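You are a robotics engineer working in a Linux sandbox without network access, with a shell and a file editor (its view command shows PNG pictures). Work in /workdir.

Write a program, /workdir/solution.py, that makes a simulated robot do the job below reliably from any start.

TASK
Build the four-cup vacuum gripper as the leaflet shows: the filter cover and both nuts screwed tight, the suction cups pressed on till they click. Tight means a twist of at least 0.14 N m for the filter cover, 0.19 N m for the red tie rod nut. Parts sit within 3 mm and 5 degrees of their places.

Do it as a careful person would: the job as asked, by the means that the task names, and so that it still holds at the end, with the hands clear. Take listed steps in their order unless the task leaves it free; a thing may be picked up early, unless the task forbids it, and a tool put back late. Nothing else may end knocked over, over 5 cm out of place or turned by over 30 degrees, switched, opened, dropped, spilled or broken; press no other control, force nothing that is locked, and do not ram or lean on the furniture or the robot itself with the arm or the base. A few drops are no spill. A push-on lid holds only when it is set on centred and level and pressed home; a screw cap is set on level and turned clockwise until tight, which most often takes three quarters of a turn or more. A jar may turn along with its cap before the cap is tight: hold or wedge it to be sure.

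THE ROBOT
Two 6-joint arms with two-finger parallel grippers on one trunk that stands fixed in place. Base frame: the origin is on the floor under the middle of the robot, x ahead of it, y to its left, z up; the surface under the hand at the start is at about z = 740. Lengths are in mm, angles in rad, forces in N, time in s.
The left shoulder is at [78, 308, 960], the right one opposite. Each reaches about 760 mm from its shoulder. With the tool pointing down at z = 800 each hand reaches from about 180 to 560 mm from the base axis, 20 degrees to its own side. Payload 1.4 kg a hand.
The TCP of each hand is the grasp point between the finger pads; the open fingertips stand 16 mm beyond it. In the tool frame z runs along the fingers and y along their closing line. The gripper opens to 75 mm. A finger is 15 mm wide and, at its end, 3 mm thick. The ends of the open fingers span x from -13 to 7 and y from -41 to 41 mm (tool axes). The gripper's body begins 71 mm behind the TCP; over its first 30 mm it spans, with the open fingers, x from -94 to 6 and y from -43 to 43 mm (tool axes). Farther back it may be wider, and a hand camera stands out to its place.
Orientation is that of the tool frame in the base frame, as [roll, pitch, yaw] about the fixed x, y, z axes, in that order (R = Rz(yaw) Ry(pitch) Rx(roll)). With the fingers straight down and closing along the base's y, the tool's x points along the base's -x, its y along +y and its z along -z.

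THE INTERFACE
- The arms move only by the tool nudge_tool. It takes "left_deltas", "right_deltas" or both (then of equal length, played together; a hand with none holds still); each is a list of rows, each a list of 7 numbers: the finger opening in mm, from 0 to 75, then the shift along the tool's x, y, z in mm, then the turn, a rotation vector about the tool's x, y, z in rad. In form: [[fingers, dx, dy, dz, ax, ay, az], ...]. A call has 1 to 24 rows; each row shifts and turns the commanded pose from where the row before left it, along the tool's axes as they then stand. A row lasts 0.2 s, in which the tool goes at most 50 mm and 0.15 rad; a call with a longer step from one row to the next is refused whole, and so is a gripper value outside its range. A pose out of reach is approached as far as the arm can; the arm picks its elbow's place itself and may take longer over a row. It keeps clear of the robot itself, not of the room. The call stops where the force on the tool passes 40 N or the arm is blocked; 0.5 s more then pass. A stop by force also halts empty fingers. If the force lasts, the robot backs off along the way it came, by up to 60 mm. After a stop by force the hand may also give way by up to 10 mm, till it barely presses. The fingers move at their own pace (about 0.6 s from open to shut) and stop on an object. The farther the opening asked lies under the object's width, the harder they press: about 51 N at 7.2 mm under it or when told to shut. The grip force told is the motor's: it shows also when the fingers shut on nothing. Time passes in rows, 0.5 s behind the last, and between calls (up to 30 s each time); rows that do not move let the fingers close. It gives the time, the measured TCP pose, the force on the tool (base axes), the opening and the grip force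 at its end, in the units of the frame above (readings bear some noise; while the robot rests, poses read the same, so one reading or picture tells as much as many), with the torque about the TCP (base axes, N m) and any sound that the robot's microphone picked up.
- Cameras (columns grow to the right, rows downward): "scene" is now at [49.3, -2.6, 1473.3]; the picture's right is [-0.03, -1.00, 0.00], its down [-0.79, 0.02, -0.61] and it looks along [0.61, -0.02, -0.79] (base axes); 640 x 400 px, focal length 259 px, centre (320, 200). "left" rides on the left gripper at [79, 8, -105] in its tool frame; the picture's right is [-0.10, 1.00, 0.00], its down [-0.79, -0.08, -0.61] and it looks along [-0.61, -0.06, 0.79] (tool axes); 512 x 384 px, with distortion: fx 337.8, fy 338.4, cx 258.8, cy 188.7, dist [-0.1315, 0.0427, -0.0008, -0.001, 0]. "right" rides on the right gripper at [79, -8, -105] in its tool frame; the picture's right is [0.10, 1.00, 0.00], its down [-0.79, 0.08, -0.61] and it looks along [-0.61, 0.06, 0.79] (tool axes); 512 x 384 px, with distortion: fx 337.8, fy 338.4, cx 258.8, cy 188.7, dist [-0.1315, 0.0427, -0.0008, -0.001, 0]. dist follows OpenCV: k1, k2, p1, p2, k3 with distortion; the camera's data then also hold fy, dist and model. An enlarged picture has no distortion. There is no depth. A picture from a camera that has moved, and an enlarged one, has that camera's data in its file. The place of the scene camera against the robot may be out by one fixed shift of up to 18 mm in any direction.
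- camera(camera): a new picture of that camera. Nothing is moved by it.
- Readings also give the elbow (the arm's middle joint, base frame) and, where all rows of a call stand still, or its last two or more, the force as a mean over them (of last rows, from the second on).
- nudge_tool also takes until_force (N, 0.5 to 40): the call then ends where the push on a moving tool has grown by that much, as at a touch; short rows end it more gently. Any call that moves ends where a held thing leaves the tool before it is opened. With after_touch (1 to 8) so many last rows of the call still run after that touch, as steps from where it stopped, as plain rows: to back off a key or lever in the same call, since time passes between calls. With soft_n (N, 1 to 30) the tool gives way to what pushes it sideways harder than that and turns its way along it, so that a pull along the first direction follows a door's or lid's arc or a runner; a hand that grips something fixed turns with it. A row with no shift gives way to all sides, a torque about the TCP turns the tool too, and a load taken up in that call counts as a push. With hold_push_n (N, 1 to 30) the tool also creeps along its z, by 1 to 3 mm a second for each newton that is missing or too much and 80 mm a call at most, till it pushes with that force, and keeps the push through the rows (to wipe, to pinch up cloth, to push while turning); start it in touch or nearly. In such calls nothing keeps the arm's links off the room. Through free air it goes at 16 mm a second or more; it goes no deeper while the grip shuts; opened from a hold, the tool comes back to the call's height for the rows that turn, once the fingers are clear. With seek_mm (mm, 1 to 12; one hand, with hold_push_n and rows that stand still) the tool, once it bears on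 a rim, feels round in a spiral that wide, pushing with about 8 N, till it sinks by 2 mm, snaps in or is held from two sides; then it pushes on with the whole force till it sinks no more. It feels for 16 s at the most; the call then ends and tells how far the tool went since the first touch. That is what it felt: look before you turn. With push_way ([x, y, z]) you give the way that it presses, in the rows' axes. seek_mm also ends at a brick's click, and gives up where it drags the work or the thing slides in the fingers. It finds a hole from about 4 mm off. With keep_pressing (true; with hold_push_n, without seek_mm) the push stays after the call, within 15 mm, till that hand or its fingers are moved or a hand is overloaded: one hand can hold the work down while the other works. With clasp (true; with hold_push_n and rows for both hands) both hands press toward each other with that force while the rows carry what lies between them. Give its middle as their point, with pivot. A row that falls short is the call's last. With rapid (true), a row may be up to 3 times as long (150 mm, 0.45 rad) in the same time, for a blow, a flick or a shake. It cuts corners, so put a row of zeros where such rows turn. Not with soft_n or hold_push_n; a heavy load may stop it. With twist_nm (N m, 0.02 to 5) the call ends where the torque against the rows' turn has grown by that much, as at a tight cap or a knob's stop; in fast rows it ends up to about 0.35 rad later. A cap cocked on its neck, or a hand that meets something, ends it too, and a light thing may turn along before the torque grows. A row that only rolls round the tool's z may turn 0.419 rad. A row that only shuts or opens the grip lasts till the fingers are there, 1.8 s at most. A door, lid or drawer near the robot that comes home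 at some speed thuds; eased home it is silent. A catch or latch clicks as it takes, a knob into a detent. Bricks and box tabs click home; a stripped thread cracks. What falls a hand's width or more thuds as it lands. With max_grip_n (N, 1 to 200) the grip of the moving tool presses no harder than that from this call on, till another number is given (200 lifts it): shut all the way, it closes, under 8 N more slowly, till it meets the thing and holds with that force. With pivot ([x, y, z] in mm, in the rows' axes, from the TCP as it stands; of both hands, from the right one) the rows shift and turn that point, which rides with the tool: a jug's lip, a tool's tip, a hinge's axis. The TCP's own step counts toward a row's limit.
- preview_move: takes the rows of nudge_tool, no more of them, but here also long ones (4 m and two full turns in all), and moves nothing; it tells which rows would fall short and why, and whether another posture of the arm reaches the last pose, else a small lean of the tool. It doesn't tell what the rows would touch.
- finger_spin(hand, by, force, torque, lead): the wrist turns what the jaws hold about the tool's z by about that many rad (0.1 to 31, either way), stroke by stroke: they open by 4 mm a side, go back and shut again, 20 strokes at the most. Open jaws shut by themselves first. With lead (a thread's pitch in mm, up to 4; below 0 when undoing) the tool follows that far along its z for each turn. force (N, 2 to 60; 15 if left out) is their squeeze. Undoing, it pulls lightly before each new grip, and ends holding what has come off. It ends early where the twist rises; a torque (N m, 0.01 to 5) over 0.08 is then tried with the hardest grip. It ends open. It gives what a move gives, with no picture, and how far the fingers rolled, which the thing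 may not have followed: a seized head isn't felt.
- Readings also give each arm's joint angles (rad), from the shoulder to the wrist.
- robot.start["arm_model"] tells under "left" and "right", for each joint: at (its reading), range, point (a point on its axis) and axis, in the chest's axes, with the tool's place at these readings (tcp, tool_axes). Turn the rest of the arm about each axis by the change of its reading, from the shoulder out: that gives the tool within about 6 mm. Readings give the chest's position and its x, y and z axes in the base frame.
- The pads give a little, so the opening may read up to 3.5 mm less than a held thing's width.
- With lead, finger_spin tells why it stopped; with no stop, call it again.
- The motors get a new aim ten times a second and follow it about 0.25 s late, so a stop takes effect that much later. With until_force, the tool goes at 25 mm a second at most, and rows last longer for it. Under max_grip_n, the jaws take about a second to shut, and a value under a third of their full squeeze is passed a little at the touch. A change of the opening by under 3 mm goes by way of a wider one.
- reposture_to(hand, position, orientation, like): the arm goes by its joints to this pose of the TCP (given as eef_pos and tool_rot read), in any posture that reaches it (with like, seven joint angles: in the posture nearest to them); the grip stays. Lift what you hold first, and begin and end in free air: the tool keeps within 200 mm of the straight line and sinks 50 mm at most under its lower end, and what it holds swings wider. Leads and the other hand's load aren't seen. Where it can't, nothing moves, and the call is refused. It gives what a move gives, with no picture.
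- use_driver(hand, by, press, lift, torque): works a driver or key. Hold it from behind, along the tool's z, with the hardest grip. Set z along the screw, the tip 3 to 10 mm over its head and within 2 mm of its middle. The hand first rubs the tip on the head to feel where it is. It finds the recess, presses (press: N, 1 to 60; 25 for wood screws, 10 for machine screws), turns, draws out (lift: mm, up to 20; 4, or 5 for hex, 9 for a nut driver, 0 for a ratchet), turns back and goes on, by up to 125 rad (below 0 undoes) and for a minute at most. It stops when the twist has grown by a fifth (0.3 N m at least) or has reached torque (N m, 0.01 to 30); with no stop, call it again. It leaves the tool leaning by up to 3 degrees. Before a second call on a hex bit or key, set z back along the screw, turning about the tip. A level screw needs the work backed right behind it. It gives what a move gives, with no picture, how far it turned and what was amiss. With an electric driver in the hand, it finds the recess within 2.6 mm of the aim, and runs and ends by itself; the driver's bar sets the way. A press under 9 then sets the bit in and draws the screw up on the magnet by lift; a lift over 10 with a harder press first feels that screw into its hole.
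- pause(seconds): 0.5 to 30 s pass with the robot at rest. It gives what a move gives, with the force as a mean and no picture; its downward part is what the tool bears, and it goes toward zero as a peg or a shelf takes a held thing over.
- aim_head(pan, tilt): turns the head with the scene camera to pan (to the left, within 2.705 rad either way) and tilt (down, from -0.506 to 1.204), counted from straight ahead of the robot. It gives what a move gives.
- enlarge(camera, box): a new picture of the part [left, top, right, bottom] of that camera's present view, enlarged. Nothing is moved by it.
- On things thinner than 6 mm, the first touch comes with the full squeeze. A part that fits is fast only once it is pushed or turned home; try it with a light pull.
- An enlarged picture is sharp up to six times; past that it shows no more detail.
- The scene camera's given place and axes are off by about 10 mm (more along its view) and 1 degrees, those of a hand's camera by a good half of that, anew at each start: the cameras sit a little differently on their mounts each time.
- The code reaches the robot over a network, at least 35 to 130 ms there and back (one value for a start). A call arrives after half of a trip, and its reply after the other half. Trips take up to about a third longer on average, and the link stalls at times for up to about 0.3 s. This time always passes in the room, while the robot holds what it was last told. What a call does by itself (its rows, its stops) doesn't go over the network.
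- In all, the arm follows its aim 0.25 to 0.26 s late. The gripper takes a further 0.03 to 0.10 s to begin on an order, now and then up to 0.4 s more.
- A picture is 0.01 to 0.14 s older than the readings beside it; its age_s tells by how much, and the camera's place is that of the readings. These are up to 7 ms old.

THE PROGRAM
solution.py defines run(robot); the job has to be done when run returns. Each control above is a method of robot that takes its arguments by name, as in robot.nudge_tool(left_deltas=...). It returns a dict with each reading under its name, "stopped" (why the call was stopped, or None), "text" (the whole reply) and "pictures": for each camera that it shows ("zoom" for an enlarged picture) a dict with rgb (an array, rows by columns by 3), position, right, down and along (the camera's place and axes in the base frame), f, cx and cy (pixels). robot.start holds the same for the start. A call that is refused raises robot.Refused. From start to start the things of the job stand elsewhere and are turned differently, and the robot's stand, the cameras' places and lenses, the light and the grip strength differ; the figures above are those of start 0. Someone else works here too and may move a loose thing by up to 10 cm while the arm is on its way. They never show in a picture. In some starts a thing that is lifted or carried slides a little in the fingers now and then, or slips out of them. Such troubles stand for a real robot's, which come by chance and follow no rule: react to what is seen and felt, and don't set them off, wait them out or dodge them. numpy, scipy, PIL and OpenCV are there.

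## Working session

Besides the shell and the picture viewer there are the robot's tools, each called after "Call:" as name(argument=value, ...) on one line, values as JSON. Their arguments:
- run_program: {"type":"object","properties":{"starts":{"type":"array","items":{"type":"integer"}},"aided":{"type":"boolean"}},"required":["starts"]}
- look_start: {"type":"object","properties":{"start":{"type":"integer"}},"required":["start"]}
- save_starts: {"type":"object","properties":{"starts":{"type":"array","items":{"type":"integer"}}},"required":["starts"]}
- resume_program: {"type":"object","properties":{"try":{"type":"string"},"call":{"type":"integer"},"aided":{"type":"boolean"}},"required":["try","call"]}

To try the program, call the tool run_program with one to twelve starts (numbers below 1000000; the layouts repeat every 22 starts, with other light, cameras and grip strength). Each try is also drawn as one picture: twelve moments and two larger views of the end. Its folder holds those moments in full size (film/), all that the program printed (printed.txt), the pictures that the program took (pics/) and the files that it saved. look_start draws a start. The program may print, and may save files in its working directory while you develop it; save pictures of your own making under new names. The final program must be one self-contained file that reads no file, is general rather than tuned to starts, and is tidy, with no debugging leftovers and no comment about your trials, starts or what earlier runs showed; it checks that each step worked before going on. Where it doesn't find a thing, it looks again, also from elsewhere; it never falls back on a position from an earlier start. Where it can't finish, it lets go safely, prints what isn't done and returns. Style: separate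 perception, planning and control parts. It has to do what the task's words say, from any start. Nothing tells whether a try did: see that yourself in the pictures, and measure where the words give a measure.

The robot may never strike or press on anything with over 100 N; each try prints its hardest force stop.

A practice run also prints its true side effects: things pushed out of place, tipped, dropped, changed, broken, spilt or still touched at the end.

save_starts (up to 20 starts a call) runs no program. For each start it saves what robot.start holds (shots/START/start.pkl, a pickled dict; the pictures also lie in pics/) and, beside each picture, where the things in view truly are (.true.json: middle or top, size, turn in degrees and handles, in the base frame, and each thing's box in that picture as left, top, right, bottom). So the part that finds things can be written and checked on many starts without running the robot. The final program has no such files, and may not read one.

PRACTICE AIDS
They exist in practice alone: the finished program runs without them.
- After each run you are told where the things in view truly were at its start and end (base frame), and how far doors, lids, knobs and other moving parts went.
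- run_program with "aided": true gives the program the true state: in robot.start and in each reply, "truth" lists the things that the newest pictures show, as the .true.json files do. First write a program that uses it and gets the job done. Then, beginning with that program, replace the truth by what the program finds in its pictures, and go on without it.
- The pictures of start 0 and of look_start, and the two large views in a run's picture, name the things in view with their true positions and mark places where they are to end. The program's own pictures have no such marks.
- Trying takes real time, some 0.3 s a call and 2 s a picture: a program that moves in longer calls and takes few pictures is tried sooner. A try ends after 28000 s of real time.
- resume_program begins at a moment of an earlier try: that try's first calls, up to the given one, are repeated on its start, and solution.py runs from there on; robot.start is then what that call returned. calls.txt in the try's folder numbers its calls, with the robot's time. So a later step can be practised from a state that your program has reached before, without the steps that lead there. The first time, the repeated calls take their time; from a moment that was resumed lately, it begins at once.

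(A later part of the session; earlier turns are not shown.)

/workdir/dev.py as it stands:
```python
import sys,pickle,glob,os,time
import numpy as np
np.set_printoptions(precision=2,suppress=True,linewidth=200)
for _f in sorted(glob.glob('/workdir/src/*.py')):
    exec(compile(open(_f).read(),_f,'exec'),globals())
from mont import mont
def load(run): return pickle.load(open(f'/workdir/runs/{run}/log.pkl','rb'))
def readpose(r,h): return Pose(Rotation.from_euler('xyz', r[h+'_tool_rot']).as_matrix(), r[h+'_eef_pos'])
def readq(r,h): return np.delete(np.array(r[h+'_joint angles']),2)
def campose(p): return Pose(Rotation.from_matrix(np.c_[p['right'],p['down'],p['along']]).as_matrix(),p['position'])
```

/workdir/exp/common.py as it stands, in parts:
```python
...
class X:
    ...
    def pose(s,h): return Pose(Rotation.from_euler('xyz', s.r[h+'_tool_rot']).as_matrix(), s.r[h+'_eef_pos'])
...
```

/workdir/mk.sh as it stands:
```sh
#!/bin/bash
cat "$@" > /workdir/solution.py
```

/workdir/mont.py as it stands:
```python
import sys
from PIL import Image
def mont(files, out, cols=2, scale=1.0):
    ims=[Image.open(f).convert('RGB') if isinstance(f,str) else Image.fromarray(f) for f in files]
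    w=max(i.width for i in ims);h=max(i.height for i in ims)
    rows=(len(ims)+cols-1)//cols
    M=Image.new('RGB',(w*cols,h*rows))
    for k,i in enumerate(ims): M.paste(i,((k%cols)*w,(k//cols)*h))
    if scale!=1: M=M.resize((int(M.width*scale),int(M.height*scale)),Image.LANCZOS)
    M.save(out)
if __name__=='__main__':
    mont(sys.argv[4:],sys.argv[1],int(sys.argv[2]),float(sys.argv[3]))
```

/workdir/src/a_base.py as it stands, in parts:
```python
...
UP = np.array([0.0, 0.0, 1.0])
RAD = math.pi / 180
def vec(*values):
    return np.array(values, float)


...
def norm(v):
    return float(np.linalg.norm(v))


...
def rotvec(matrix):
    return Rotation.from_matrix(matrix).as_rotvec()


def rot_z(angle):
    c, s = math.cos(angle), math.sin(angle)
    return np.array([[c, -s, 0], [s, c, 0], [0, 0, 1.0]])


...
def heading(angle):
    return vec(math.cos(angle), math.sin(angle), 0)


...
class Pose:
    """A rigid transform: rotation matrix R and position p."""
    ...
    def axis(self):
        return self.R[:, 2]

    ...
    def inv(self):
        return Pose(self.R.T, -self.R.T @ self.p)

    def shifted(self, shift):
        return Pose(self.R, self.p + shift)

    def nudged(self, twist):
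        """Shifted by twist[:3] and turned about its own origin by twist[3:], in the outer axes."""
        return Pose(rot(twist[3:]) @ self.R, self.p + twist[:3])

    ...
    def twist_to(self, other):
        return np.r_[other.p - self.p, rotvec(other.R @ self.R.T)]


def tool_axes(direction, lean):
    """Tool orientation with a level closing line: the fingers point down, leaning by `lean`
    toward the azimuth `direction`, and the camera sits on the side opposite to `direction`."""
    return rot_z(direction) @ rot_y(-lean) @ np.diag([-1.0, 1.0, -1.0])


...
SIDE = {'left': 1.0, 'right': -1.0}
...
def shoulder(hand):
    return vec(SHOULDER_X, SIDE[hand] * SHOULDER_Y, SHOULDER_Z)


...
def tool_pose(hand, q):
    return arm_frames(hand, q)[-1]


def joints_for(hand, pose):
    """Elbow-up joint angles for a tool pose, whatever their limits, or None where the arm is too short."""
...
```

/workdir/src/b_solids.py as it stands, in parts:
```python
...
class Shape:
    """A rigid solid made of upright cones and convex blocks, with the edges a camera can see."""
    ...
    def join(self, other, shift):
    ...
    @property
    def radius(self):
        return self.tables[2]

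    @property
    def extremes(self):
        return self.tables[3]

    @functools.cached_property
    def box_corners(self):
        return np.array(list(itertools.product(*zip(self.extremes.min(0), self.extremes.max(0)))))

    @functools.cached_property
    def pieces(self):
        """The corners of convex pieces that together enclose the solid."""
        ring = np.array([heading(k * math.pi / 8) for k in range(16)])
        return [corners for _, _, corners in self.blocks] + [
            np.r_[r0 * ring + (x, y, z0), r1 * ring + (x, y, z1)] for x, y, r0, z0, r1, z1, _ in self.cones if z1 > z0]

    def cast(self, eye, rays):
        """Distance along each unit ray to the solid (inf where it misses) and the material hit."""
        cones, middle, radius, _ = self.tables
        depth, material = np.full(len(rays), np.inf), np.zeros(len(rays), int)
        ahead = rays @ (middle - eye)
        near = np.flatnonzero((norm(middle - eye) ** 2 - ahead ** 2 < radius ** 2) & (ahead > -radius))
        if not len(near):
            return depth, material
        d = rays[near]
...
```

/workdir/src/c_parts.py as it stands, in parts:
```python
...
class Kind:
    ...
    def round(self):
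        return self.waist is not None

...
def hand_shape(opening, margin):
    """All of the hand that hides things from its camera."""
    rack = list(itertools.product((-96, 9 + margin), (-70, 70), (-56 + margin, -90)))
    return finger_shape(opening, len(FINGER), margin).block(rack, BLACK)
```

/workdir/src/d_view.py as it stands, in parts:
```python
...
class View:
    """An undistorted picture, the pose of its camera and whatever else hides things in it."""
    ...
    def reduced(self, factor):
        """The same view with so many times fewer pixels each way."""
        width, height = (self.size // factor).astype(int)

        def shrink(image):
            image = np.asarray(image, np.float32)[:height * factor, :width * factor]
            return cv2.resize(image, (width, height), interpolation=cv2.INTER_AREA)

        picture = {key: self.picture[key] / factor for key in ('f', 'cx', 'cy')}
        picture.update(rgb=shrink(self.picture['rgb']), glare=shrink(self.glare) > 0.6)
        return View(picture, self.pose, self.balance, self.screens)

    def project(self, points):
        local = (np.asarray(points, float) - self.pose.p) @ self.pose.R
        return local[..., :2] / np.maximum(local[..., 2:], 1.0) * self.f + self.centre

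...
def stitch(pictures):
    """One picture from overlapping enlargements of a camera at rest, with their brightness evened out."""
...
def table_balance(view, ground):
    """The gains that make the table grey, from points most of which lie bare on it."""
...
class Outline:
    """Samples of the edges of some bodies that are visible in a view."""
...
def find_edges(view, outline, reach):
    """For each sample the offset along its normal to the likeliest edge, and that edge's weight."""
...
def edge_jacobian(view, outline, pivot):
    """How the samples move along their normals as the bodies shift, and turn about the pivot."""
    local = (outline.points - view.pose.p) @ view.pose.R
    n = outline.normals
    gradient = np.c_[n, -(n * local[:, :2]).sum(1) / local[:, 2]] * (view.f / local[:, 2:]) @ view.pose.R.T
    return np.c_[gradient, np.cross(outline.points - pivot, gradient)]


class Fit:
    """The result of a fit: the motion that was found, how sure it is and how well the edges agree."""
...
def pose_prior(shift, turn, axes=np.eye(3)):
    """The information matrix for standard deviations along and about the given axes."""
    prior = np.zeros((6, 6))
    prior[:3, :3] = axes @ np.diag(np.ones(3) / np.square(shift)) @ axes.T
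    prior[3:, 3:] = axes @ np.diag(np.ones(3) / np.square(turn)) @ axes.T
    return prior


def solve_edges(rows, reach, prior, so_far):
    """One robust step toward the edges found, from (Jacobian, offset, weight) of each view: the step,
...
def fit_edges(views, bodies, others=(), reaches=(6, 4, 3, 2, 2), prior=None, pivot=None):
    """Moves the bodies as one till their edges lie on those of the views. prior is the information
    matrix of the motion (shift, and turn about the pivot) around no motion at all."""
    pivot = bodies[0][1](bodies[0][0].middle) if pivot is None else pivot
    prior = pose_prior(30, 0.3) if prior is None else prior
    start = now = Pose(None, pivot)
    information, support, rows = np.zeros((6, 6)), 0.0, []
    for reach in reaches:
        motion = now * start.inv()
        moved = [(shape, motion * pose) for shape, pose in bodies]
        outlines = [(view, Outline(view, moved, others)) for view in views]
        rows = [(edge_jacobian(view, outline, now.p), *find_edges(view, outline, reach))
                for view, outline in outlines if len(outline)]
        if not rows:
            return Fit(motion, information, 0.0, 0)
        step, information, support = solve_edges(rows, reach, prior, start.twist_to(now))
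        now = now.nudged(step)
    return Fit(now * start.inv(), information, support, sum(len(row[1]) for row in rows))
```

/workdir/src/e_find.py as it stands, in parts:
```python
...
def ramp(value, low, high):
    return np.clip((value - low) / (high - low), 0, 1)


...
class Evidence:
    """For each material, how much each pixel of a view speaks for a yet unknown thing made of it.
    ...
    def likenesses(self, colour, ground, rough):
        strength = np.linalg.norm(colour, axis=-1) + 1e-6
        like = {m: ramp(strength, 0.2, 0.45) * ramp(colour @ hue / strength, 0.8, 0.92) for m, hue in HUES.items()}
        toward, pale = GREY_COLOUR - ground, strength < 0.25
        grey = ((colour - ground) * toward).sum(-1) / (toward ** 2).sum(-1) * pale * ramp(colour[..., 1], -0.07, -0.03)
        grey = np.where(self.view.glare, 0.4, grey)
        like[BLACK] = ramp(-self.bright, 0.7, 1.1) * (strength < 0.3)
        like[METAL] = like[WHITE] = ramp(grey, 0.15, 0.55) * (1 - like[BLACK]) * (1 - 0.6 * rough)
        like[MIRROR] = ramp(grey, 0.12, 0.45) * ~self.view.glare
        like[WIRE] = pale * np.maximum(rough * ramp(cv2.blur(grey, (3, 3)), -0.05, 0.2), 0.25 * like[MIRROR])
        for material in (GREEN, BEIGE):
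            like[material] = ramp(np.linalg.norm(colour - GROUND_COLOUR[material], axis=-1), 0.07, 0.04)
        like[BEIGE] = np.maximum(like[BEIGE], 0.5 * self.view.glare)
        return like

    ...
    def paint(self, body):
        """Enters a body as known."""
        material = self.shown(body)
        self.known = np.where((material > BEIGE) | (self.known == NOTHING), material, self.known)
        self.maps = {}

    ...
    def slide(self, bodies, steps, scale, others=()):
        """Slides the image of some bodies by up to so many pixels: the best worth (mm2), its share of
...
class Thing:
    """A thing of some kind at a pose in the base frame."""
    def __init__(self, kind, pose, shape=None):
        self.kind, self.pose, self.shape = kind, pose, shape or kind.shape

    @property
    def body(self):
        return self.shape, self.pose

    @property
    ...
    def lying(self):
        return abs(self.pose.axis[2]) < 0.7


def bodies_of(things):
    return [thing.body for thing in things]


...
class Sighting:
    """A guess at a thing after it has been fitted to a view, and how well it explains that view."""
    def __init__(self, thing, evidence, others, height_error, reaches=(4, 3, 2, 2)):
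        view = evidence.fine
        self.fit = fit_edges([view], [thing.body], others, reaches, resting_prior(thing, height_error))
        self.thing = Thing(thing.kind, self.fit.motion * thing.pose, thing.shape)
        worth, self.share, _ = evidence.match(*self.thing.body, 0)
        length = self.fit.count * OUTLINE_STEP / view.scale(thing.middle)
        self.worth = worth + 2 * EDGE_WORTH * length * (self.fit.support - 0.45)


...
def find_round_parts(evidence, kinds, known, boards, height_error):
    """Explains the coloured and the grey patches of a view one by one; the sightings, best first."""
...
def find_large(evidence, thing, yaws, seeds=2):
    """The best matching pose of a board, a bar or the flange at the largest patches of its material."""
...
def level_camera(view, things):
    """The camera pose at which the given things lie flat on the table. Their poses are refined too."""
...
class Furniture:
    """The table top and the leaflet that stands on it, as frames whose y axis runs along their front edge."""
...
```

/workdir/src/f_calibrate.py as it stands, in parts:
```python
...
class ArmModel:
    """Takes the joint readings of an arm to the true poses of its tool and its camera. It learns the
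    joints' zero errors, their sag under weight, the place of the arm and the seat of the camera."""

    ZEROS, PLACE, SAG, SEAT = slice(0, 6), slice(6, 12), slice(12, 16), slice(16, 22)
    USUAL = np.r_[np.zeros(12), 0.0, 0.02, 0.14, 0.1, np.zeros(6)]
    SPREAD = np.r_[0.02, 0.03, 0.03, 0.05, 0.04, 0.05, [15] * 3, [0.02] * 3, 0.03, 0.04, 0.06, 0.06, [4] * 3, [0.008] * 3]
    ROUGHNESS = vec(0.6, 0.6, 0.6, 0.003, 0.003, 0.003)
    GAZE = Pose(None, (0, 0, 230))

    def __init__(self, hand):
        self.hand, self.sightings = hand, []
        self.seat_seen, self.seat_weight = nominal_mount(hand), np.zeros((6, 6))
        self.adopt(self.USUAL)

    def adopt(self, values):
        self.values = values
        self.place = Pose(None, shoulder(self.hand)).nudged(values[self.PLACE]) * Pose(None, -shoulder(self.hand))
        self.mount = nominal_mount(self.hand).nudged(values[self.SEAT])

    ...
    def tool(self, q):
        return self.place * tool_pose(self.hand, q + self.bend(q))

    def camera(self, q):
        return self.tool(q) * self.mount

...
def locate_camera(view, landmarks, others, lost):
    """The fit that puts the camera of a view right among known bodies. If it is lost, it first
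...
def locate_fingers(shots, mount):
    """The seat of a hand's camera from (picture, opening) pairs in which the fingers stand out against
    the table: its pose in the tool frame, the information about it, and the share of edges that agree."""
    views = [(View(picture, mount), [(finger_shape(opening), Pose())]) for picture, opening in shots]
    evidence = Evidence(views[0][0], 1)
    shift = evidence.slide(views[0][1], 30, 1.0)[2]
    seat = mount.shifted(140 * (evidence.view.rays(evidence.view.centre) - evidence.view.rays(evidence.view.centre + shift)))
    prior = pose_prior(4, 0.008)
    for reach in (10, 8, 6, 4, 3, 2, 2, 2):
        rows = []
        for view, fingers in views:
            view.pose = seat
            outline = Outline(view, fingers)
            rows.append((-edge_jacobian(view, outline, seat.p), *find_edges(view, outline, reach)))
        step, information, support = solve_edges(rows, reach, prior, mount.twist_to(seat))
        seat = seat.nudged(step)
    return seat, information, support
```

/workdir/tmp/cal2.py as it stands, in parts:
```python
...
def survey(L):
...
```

View /workdir/tmp/a.png

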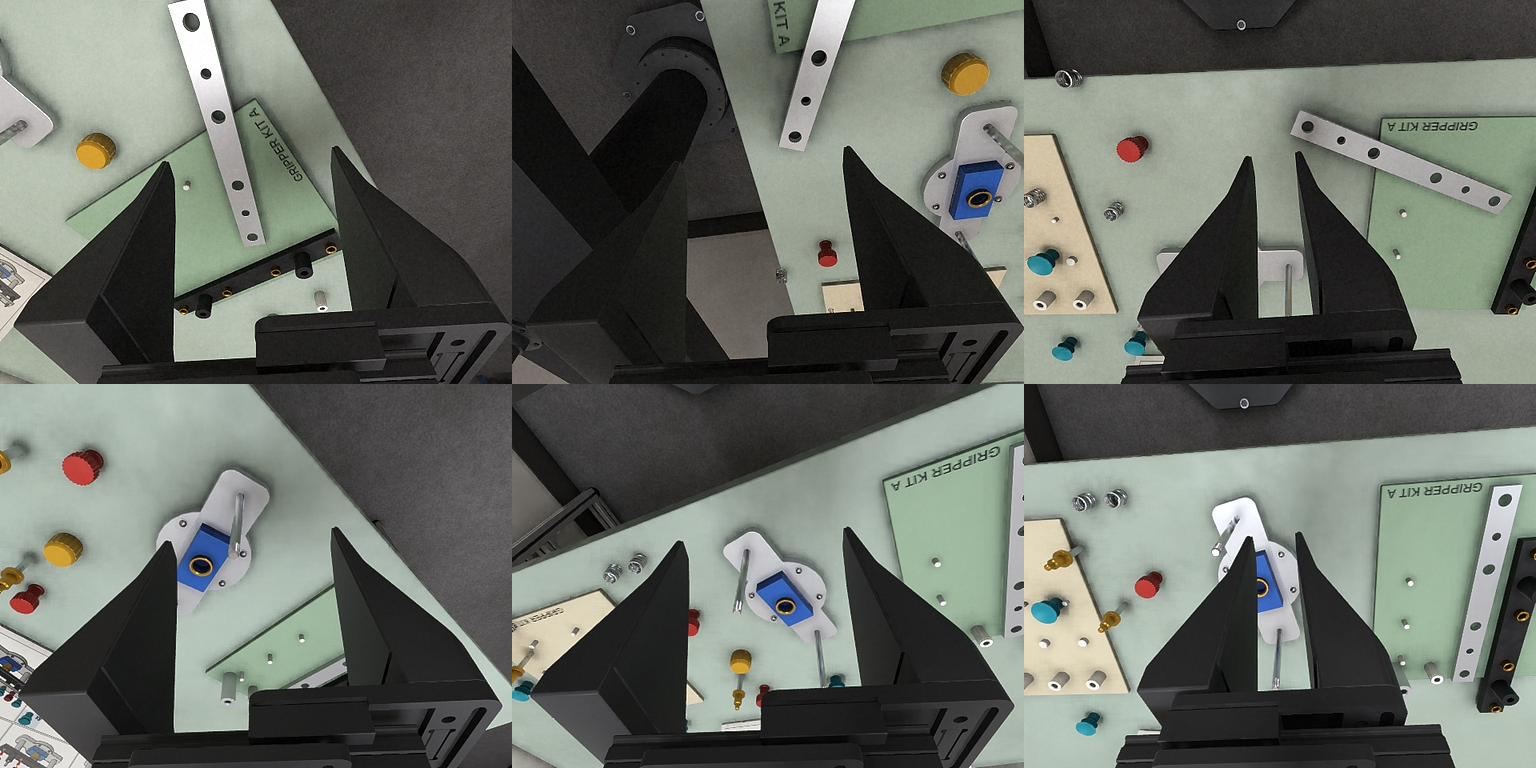

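```bash
cd /workdir && python3 - <<'E'
s=open('/workdir/src/f_calibrate.py').read()
s=s.replace("evidence.slide(views[0][1], 30, 1.0)[2]","evidence.slide(views[0][1], 40, 20.0)[2]").replace("[15] * 3","[22] * 3").replace("0.0, 0.02, 0.14, 0.1,","0.0, 0.0, 0.09, 0.13,").replace("0.03, 0.04, 0.06, 0.06,","0.02, 0.02, 0.04, 0.04,")
open('/workdir/src/f_calibrate.py','w').write(s)
E
./py tmp/cal2.py 007_start3 > tmp/o3.txt & ./py tmp/cal2.py 007_start7 > tmp/o5.txt; wait; head -19 tmp/o3.txt; grep -v '^[0-9]* s ' tmp/o5.txt
```

```text
007_start3 left seat [ 0.38  1.97  1.33 -0.52 -0.41 -0.09] [0.38 0.51 0.43 0.14 0.24 0.17] 0.89 0.22985005378723145
0 s 0.66 n 251 [-16.37  -9.73   5.71  -0.76   5.96   2.63] [1.21 0.88 1.93 0.32 0.81 0.19] 0.3
1 s 0.78 n 517 [-6.05  1.06 -4.37 -1.05 -3.53  0.02] [1.   0.73 2.22 0.48 0.48 0.15] 0.5
2 s 0.73 n 420 [-0.77  3.56 -1.61 -0.89 -0.49 -0.21] [0.73 0.25 1.34 0.15 0.44 0.13] 0.5
3 s 0.82 n 341 [ 5.07  2.93 20.4  -0.79  2.35  0.11] [0.54 0.65 1.18 0.4  0.37 0.08] 0.3
4 s 0.72 n 337 [-4.17 -1.24 -1.01  1.55 -1.34  0.55] [1.36 1.57 3.21 0.59 0.7  0.35] 0.4
5 s 0.81 n 379 [-2.45 -7.68  1.36  1.49 -0.44  1.01] [0.5  1.34 2.44 0.42 0.54 0.17] 0.1
6 s 0.74 n 589 [-0.14  0.17 -2.61 -0.45 -0.74 -0.04] [0.96 0.42 1.16 0.19 0.4  0.15] 0.1
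7 s 0.68 n 479 [-0.97  1.66 -3.81 -0.21 -0.38  0.28] [0.79 0.62 1.05 0.35 0.25 0.2 ] 0.1
8 s 0.76 n 304 [-1.64  1.16  1.48  0.01  0.2  -0.13] [0.87 0.93 2.25 0.4  0.46 0.12] 0.1
9 s 0.71 n 261 [-1.98  2.8   4.95 -0.43  1.06  0.45] [0.43 0.67 0.67 0.2  0.19 0.16] 0.1
10 s 0.71 n 296 [ 0.64 -1.08  0.76  0.24 -0.26 -0.07] [0.49 0.78 1.83 0.26 0.41 0.11] 0.1
11 s 0.79 n 240 [ 0.6   0.43 -1.65 -0.62 -0.26 -0.09] [0.5  0.33 1.57 0.25 0.48 0.05] 0.1
12 s 0.77 n 284 [ 0.03 -0.04 -5.47  0.32 -0.87  0.08] [1.1  1.15 2.73 0.56 0.63 0.22] 0.1
13 s 0.72 n 199 [ 0.91  1.85 -5.2  -0.81 -0.41 -0.48] [0.77 1.72 1.16 0.46 0.47 0.24] 0.0
18 s 0.55 n 263 [-0.54  0.73 -0.53 -0.19  0.18 -0.25] [0.41 0.95 0.81 0.39 0.25 0.13] 0.0
0.33895134925842285 [-0.34  1.05  1.19  0.14 -2.57  1.62] [-10.73  -1.63   8.08   0.25  -1.14   0.34] [0.01 0.01 0.07 0.12] [ 0.17  1.97  0.85 -0.53 -0.19 -0.08]
34 rms [2.52 2.03 4.84 0.64 1.79 0.46]
007_start3 right seat [-5.05  6.88  7.29 -0.56 -0.23 -0.07] [0.28 0.44 0.35 0.13 0.2  0.15] 0.92 0.20470619201660156
007_start7 left seat [-0.05  4.18 -0.95  0.57 -0.41  0.04] [0.36 0.51 0.4  0.14 0.22 0.17] 0.90 0.24282336235046387
0.2939608097076416 [-0.24 -0.03  0.06  0.73 -1.37  0.43] [-15.57  10.03   1.78   0.26  -0.22   0.24] [0.01 0.   0.09 0.13] [-0.32  4.29 -1.27  0.6  -0.21  0.07]
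29 rms [1.14 1.68 1.83 0.49 0.59 0.48]
007_start7 right seat [ 2.27  7.21  5.14 -0.02 -0.18  0.29] [0.33 0.46 0.4  0.13 0.22 0.16] 0.92 0.1991269588470459
0.436553955078125 [ 0.11  1.5  -0.08 -0.3   0.63  2.12] [-19.22   7.48   3.58  -0.06  -1.26   0.11] [-0.    0.    0.07  0.16] [ 2.21  7.2   4.43 -0.01  0.01  0.28]
36 rms [0.73 0.99 1.46 0.43 0.5  0.23]
```

```bash
cd /workdir && cat >> dev.py <<'E'
def draw(view,bodies,others=(),z=1,g=.8,im=None,col=(255,0,255)):
    if im is None:
        im=(255*np.clip(view.rgb/np.percentile(view.rgb,99.5),0,1)**g).astype(np.uint8); im=cv2.resize(im,None,fx=z,fy=z,interpolation=cv2.INTER_CUBIC)
    if bodies:
        o=Outline(view,bodies,others,3)
        for p in (o.pixels+.5)*z-.5: im[int(round(p[1])),int(round(p[0]))]=col
    return im
E
cat > tmp/a.py <<'E'
from dev import *
exec(open('tmp/cal2.py').read().split("if __name__")[0])
L=load('007_start3'); boards,fl,bars,G=survey(L); h='left'
print([(t.pose.p,t.pose.yaw/RAD) for t in boards+[fl]])
m=ArmModel(h); m.adopt(np.r_[vec(-0.34,1.05,1.19,0.14,-2.57,1.62)*RAD,-10.73,-1.63,8.08,vec(0.25,-1.14,0.34)*RAD,0.01,0.01,0.07,0.12,0.17,1.97,0.85,vec(-0.53,-0.19,-0.08)*RAD])
C=[p for p in L if p['tag']=='cal' and p['cam']==h]; ims=[]
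for i in (0,3,5,9,12,13):
    p=C[i]; v=View(p,m.camera(joints_for(h,readpose(p['read'],h))),screens=[(hand_shape(75,2),m.mount.inv())])
    im=draw(v,bodies_of(boards+[fl]),bodies_of(bars),1.25,col=(255,0,0))
    f=locate_camera(v,bodies_of(boards+[fl]),bodies_of(bars),False); print(f.support)
    ims.append(draw(v,bodies_of(boards+[fl]),bodies_of(bars),1.25,im=im,col=(0,0,255)))
mont(ims,'tmp/a.png',3)
E
./py tmp/a.py; grep -o '"name": "gripper flange[^}]*' shots/3/pics/000_scene.true.json
```

```text
[(array([476.87, 349.78, 740.  ]), -1.3627546927872192), (array([ 479.93, -261.18,  740.  ]), 0.044419512733858336), (array([529.84,  44.64, 740.  ]), 90.10673052128631)]
0.7579442620414256
0.7858978745940133
0.7848141194794473
0.7066263693030959
0.7734024281580341
0.7163691220151291
"name": "gripper flange", "centre": [547.0, 50.0, 796.0], "size": [200.0, 104.0, 112.0], "yaw": -90.0, "tilt": 0, "foot_top_z": [740.0, 852.0], "box": [272, 166, 336, 203]
```

View /workdir/tmp/a.png

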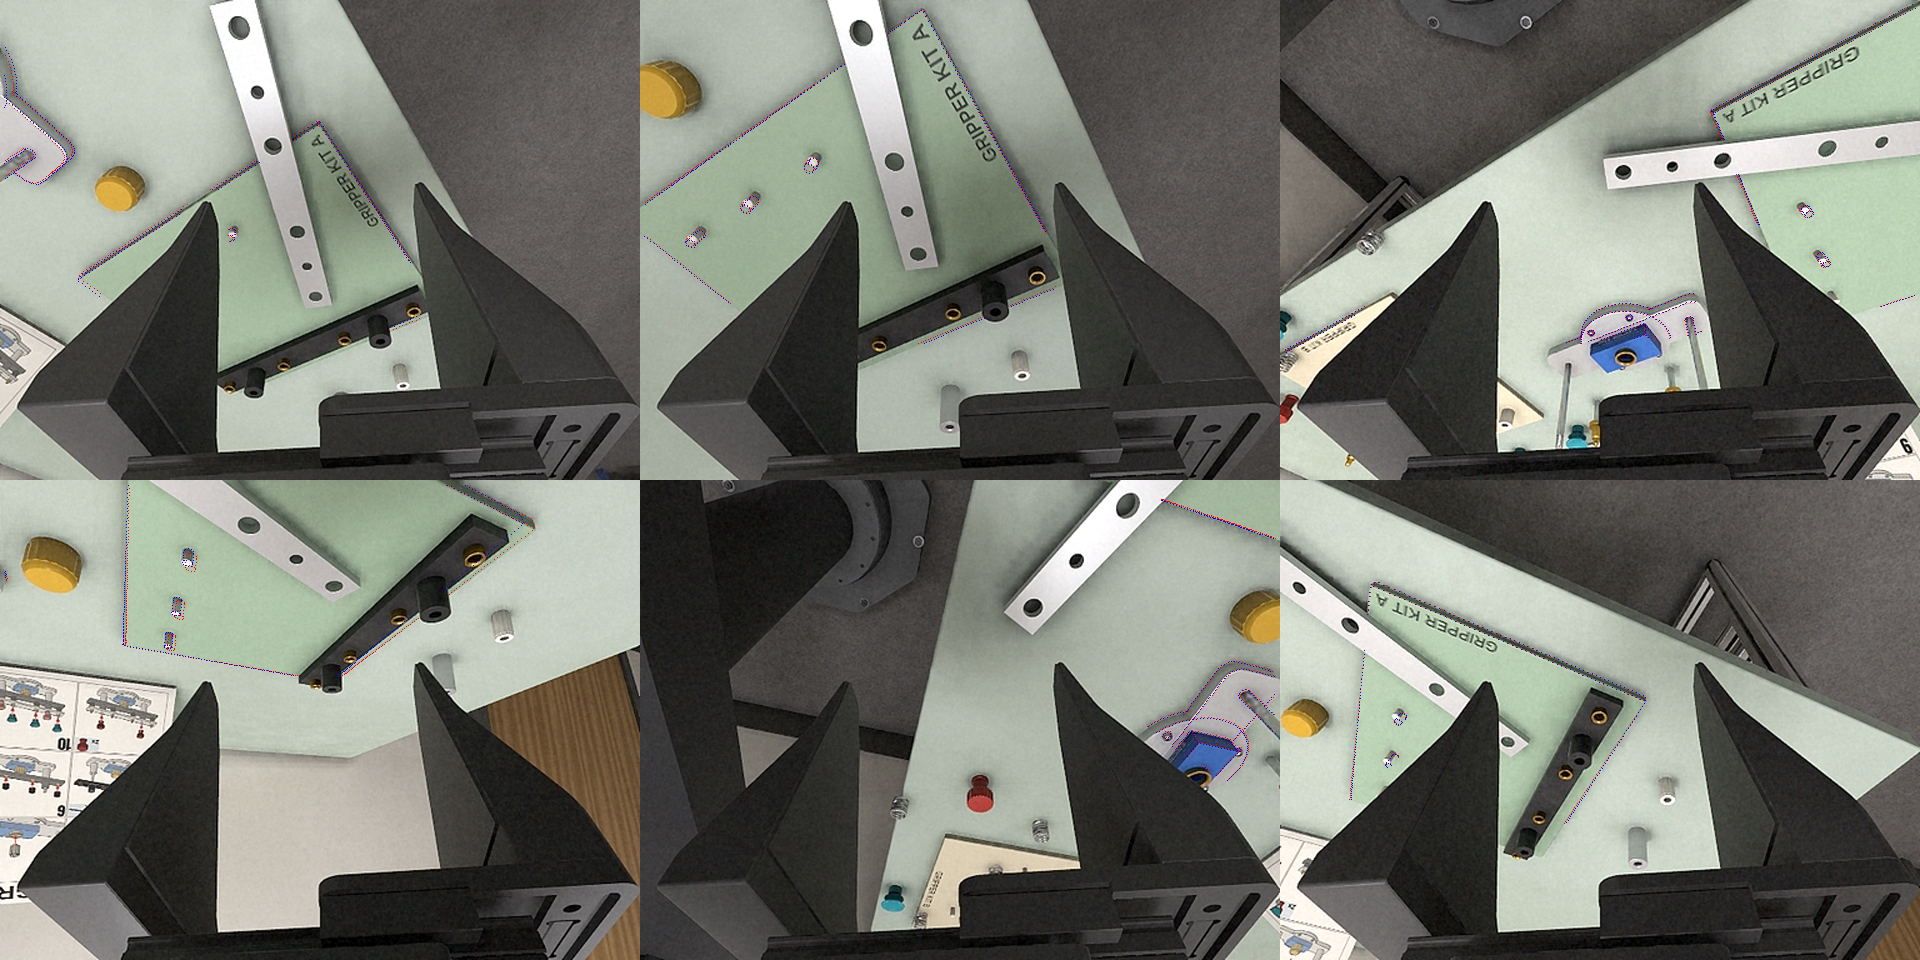

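```bash
cd /workdir && python3 - <<'E'
s=open('/workdir/src/d_view.py').read()
s=s.replace('''    for reach in reaches:
        motion = now * start.inv()
        moved = [(shape, motion * pose) for shape, pose in bodies]
        outlines = [(view, Outline(view, moved, others)) for view in views]
        rows = [(edge_jacobian(view, outline, now.p), *find_edges(view, outline, reach))
                for view, outline in outlines if len(outline)]
        if not rows:
            return Fit(motion, information, 0.0, 0)
        step, information, support = solve_edges(rows, reach, prior, start.twist_to(now))
''','''    for reach in reaches:
        motion, factor = now * start.inv(), 2 ** max(0, math.ceil(math.log2(reach / 8)))
        moved = [(shape, motion * pose) for shape, pose in bodies]
        outlines = [(view, Outline(view, moved, others)) for view in (view.reduced(factor) for view in views)]
        rows = [(edge_jacobian(view, outline, now.p), *find_edges(view, outline, reach / factor))
                for view, outline in outlines if len(outline)]
        if not rows:
            return Fit(motion, information, 0.0, 0)
        step, information, support = solve_edges(rows, reach / factor, prior, start.twist_to(now))
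''')
s=s.replace('''        width, height = (self.size // factor).astype(int)

        def shrink''','''        if factor == 1:
            return self
        width, height = (self.size // factor).astype(int)

        def shrink''')
open('/workdir/src/d_view.py','w').write(s)

s=open('/workdir/src/b_solids.py').read()
i=s.index("    @functools.cached_property\n    def pieces"); j=s.index("    def cast(self")
s=s[:i]+s[j:]
open('/workdir/src/b_solids.py','w').write(s)

s=open('/workdir/src/e_find.py').read()
s=s.replace("ramp(cv2.blur(grey, (3, 3)), -0.05, 0.2)","ramp(cv2.blur(grey, (3, 3)), -0.15, 0.15)")
s=s.replace('''        self.kind, self.pose, self.shape = kind, pose, shape or kind.shape

''','''        self.kind, self.pose, self.shape = kind, pose, shape or kind.shape

    def at(self, pose):
        return Thing(self.kind, pose, self.shape)

''').replace("Thing(thing.kind, self.fit.motion * thing.pose, thing.shape)","thing.at(self.fit.motion * thing.pose)")
s=s.replace('''        return abs(self.pose.axis[2]) < 0.7
''','''        return abs(self.pose.axis[2]) < 0.7

    @property
    def inverted(self):
        return self.pose.axis[2] <= -0.7
''')
open('/workdir/src/e_find.py','w').write(s)
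E
cat > src/g_world.py <<'E'


# ======================================================================================
# Perception: the state of the table
# ======================================================================================

ROUND_KINDS = (FILTER, COVER, SPACER, SPRING, PLUNGER, NUT, CUP)
TABLE_POINTS = np.array([(x, y, TABLE_Z) for x in range(280, 700, 15) for y in range(-600, 700, 15)], float)


class Setback(Exception):
    """A step did not work out; it may be tried again."""


class World:
    """What is known of the table: the furniture, the boards, the assembly and the loose parts."""

    def __init__(self):
        self.furniture, self.scene_pose = None, None
        self.boards, self.loose, self.filled = [], [], []
        self.assembly = Thing(FLANGE, Pose(None, TABLE_Z * UP))

    def things(self, *without):
        return [thing for thing in self.boards + [self.assembly] + self.loose if thing not in without]

    def bodies(self, *without):
        return bodies_of(self.things(*without))

    def wanted(self, kind):
        return sum(slot.kind is kind and slot not in self.filled for slots in STEPS for slot in slots)

    def fill(self, slot):
        self.filled.append(slot)
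        shape = Shape().join(self.assembly.shape, (0, 0, 0)).join(slot.kind.shape, slot.at)
        self.assembly = Thing(FLANGE, self.assembly.pose, shape)

    def seat(self, slot):
        return Thing(slot.kind, self.assembly.pose * Pose(None, slot.at))

    def replace(self, old, new):
        if old is self.assembly:
            self.assembly = new.at(Pose(rot_z(new.pose.yaw), (*new.pose.p[:2], TABLE_Z)))
            return self.assembly
        self.loose = [thing for thing in self.loose if thing is not old] + [new]
        return new

    def read(self, picture, pose):
        """Finds everything anew in a picture of the whole table."""
        view = View(picture, self.scene_pose or pose)
        view = View(picture, view.pose, table_balance(view, TABLE_POINTS))
        evidence = Evidence(view, 4, [], self.furniture or Furniture(view))
        boards = [find_large(evidence, Thing(kind, Pose(None, TABLE_Z * UP)), np.arange(-48, 49, 6) * RAD, 1)
                  for kind in BOARDS]
        assembly = find_large(evidence, self.assembly, np.arange(0, 180, 6) * RAD)
        if assembly is None or None in boards:
            raise Setback('the flange or a board is not in view')
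        if self.scene_pose is None:
            for _ in range(2):
                view.pose = level_camera(view, boards + [assembly])
            self.scene_pose, self.furniture = view.pose, Furniture(view)
        else:
            for thing in boards + [assembly]:
                thing.pose = fit_edges([view], [thing.body], (), (12, 8, 6, 4, 3, 2, 2),
                                       pose_prior((20, 20, 0.1), (1e-3, 1e-3, 0.1))).motion * thing.pose
        self.boards, self.assembly, self.loose = boards, assembly, []
        evidence = Evidence(view, 4, self.bodies(), self.furniture)
        for kind in (CARRIER, KEEPER):
            bar = self.wanted(kind) and find_large(evidence, Thing(kind, Pose(None, (TABLE_Z + 6) * UP)),
                                                   np.arange(0, 180, 6) * RAD)
            if bar:
                self.loose.append(Sighting(bar, evidence, self.bodies(), 1, (10, 8, 6, 4, 3, 2, 2)).thing)
                evidence.paint(self.loose[-1].body)
        evidence = Evidence(view, 2, self.bodies(), self.furniture)
        kinds = [kind for kind in ROUND_KINDS if self.wanted(kind)]
        for sighting in find_round_parts(evidence, kinds, self.bodies(), self.boards, 0.5):
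            self.loose.append(sighting.thing)
        return view
E
cat > src/i_control.py <<'E'


# ======================================================================================
# Control: the robot's calls
# ======================================================================================

ROW_SHIFT, ROW_TURN, MOST_ROWS = 45.0, 0.14, 24
HAND_PICTURE, SCENE_PICTURE = vec(512, 384), vec(640, 400)


def picture_pose(picture):
    axes = np.c_[picture['right'], picture['down'], picture['along']]
    return Pose(Rotation.from_matrix(axes).as_matrix(), picture['position'])


class Rig:
    """The robot and its newest readings."""

    def __init__(self, robot):
        self.robot, self.reading = robot, robot.start

    def call(self, name, **arguments):
        try:
            reply = getattr(self.robot, name)(**arguments)
        except self.robot.Refused as refusal:
            raise Setback(f'the robot refused {name}: {refusal}')
        if 'left_eef_pos' in reply:
            self.reading = reply
        return reply

    def enlarge(self, camera, box):
        return self.call('enlarge', camera=camera, box=[float(edge) for edge in box])['pictures']['zoom']

    def scan_table(self):
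        """The table in one picture, stitched from enlargements by the scene camera, and that camera's pose."""
        whole = self.call('camera', camera='scene')['pictures']['scene']
        view = View(whole, picture_pose(whole))
        corners = view.project([(x, y, TABLE_Z + 10) for x in (190, 800) for y in (-660, 780)])
        low, high = np.maximum(corners.min(0), 0), np.minimum(corners.max(0), SCENE_PICTURE)
        tile = SCENE_PICTURE / 4
        counts = np.ceil((high - low - (20, 15)) / (tile - (20, 15))).astype(int)
        starts = [np.linspace(low[k], high[k] - tile[k], counts[k]).round() for k in range(2)]
        return stitch([self.enlarge('scene', (u, v, u + tile[0], v + tile[1])) for v in starts[1] for u in starts[0]]), view.pose


class Arm:
    """Moves one hand by its true pose, and looks through its camera."""

    def __init__(self, rig, hand):
        self.rig, self.hand, self.model = rig, hand, ArmModel(hand)
        self.lens = rig.reading['pictures'][hand]
        self.opening, self.balance = 75.0, np.ones(3)

    def read(self, name):
        return self.rig.reading[f'{self.hand}_{name}']

    @property
    def read_pose(self):
        return Pose(Rotation.from_euler('xyz', self.read('tool_rot')).as_matrix(), self.read('eef_pos'))

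    @property
    def q(self):
        q = joints_for(self.hand, self.read_pose)
        return np.delete(self.read('joint angles'), 2) if q is None else q

    @property
    def pose(self):
        return self.model.tool(self.q)

    @property
    def width(self):
        return float(self.read('grip_width'))

    def rows(self, joint_path):
        poses = [tool_pose(self.hand, q) for q in [self.q] + list(joint_path)]
        steps = [a.inv() * b for a, b in zip(poses, poses[1:])]
        return [[float(value) for value in (self.opening, *step.p, *rotvec(step.R))] for step in steps]

    def send(self, rows, **options):
        """Plays rows till they end or the robot stops; gives the reason for the stop, or None."""
        for first in range(0, len(rows), MOST_ROWS):
            reply = self.rig.call('nudge_tool', **{self.hand + '_deltas': rows[first:first + MOST_ROWS]}, **options)
            if reply['stopped']:
                return reply['stopped']
        return None

    def still(self, count=1, **options):
        return self.send([[float(self.opening)] + [0.0] * 6] * count, **options)

    def grip(self, opening, **options):
        self.opening = opening
        return self.still(**options)

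    def joints(self, pose):
        q = self.model.joints(pose)
        if q is None:
            raise Setback('a pose is out of reach')
        return q

    def travel(self, corners, pace=1.0):
        """Goes through joint readings in straight lines of the joints."""
        path, last = [], self.q
        for corner in corners:
            twist = tool_pose(self.hand, last).twist_to(tool_pose(self.hand, corner))
            count = math.ceil(max(norm(twist[:3]) / ROW_SHIFT, norm(twist[3:]) / ROW_TURN, 0.01) / pace)
            while True:
                leg = list(np.linspace(last, corner, count + 1))
                poses = [tool_pose(self.hand, q) for q in leg]
                steps = np.array([a.twist_to(b) for a, b in zip(poses, poses[1:])])
                if np.all(np.linalg.norm(steps.reshape(-1, 2, 3), axis=2) <= pace * vec(ROW_SHIFT, ROW_TURN)):
                    break
                count += 1
            path, last = path + leg[1:], corner
        return self.send(self.rows(path))

    def line(self, goal, step):
        start = self.pose
        twist = start.twist_to(goal)
        count = math.ceil(max(norm(twist[:3]) / step, norm(twist[3:]) / (step * 0.004), 0.01))
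        return [start.nudged(twist * (k + 1) / count) for k in range(count)]

    def follow(self, poses, **options):
        return self.send(self.rows([self.joints(pose) for pose in poses]), **options)

    def move(self, goal, step=20.0, **options):
        """Goes to a pose in a straight line, by so many mm a row."""
        return self.follow(self.line(goal, step), **options)

    def settle(self, goal, tolerance, swing=4.0, tries=3):
        """Comes to rest at a pose. A dying wobble about it shakes off the friction of the joints."""
        wobble = swing * vec(0.6, 0.6, 0.5)
        for _ in range(tries):
            if norm(self.pose.p - goal.p) < tolerance and norm(self.pose.twist_to(goal)[3:]) < 0.01:
                break
            stopped = self.follow(self.line(goal, 20)[:-1] + [goal.shifted(wobble * k) for k in (1, -0.7, 0.45, -0.25, 0, 0)])
            if stopped:
                return stopped
        return None

    def box_around(self, points, least):
        """The part of the camera's plain picture, at least so many pixels wide, that shows some points."""
        local = self.model.camera(self.q).inv()(points)
        flat = local[:, :2] / np.maximum(local[:, 2:], 20)
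        square = np.minimum((flat ** 2).sum(1, keepdims=True), 1.2)
        k1, k2 = self.lens['dist'][:2]
        pixels = flat * (1 + k1 * square + k2 * square ** 2) * self.lens['f'] + (self.lens['cx'], self.lens['cy'])
        size = HAND_PICTURE * np.clip((np.ptp(pixels, axis=0) / HAND_PICTURE).max(), least / HAND_PICTURE[0], 1)
        low = np.clip((pixels.min(0) + pixels.max(0) - size) / 2, 0, HAND_PICTURE - size)
        return (*low, *(low + size))

    def look(self, points=None, least=128):
        """A view through the hand's camera, enlarged to the given points if there are any."""
        box = (0, 0, *HAND_PICTURE) if points is None else self.box_around(points, least)
        screens = [(hand_shape(self.width, 0.7), self.model.mount.inv())]
        return View(self.rig.enlarge(self.hand, box), self.model.camera(self.q), self.balance, screens)
E
cat > exp/e5.py <<'E'

import pickle
def run(robot):
    rig=Rig(robot); arms={h:Arm(rig,h) for h in SIDE}
    for h,a in arms.items():
        az=SIDE[h]*0.55
        a.travel([a.joints(Pose(tool_axes(az,0.55),shoulder(h)+290*heading(az)+UP*190))])
    rig.call('aim_head',pan=0.0,tilt=1.0)
    pic,pose=rig.scan_table()
    pic['rgb']=pic['rgb'].astype(np.float16)
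    pickle.dump((pic,pose.R,pose.p),open('scan.pkl','wb'))
    a=arms['right']
    for k in range(3):
        a.move(a.pose.shifted(vec(10,10,-20)))
        for j in range(3):
            p=rig.enlarge('right',(0,0,128,96)); M=a.read_pose.inv()*picture_pose(p)
            print(k,j,a.read('eef_pos'),p['position'],M.p.round(2),file=open('o.txt','a'))
            a.still()
E
./mk.sh src/*.py exp/e5.py; ./py -c "import solution"
```

```text
(no output)
```

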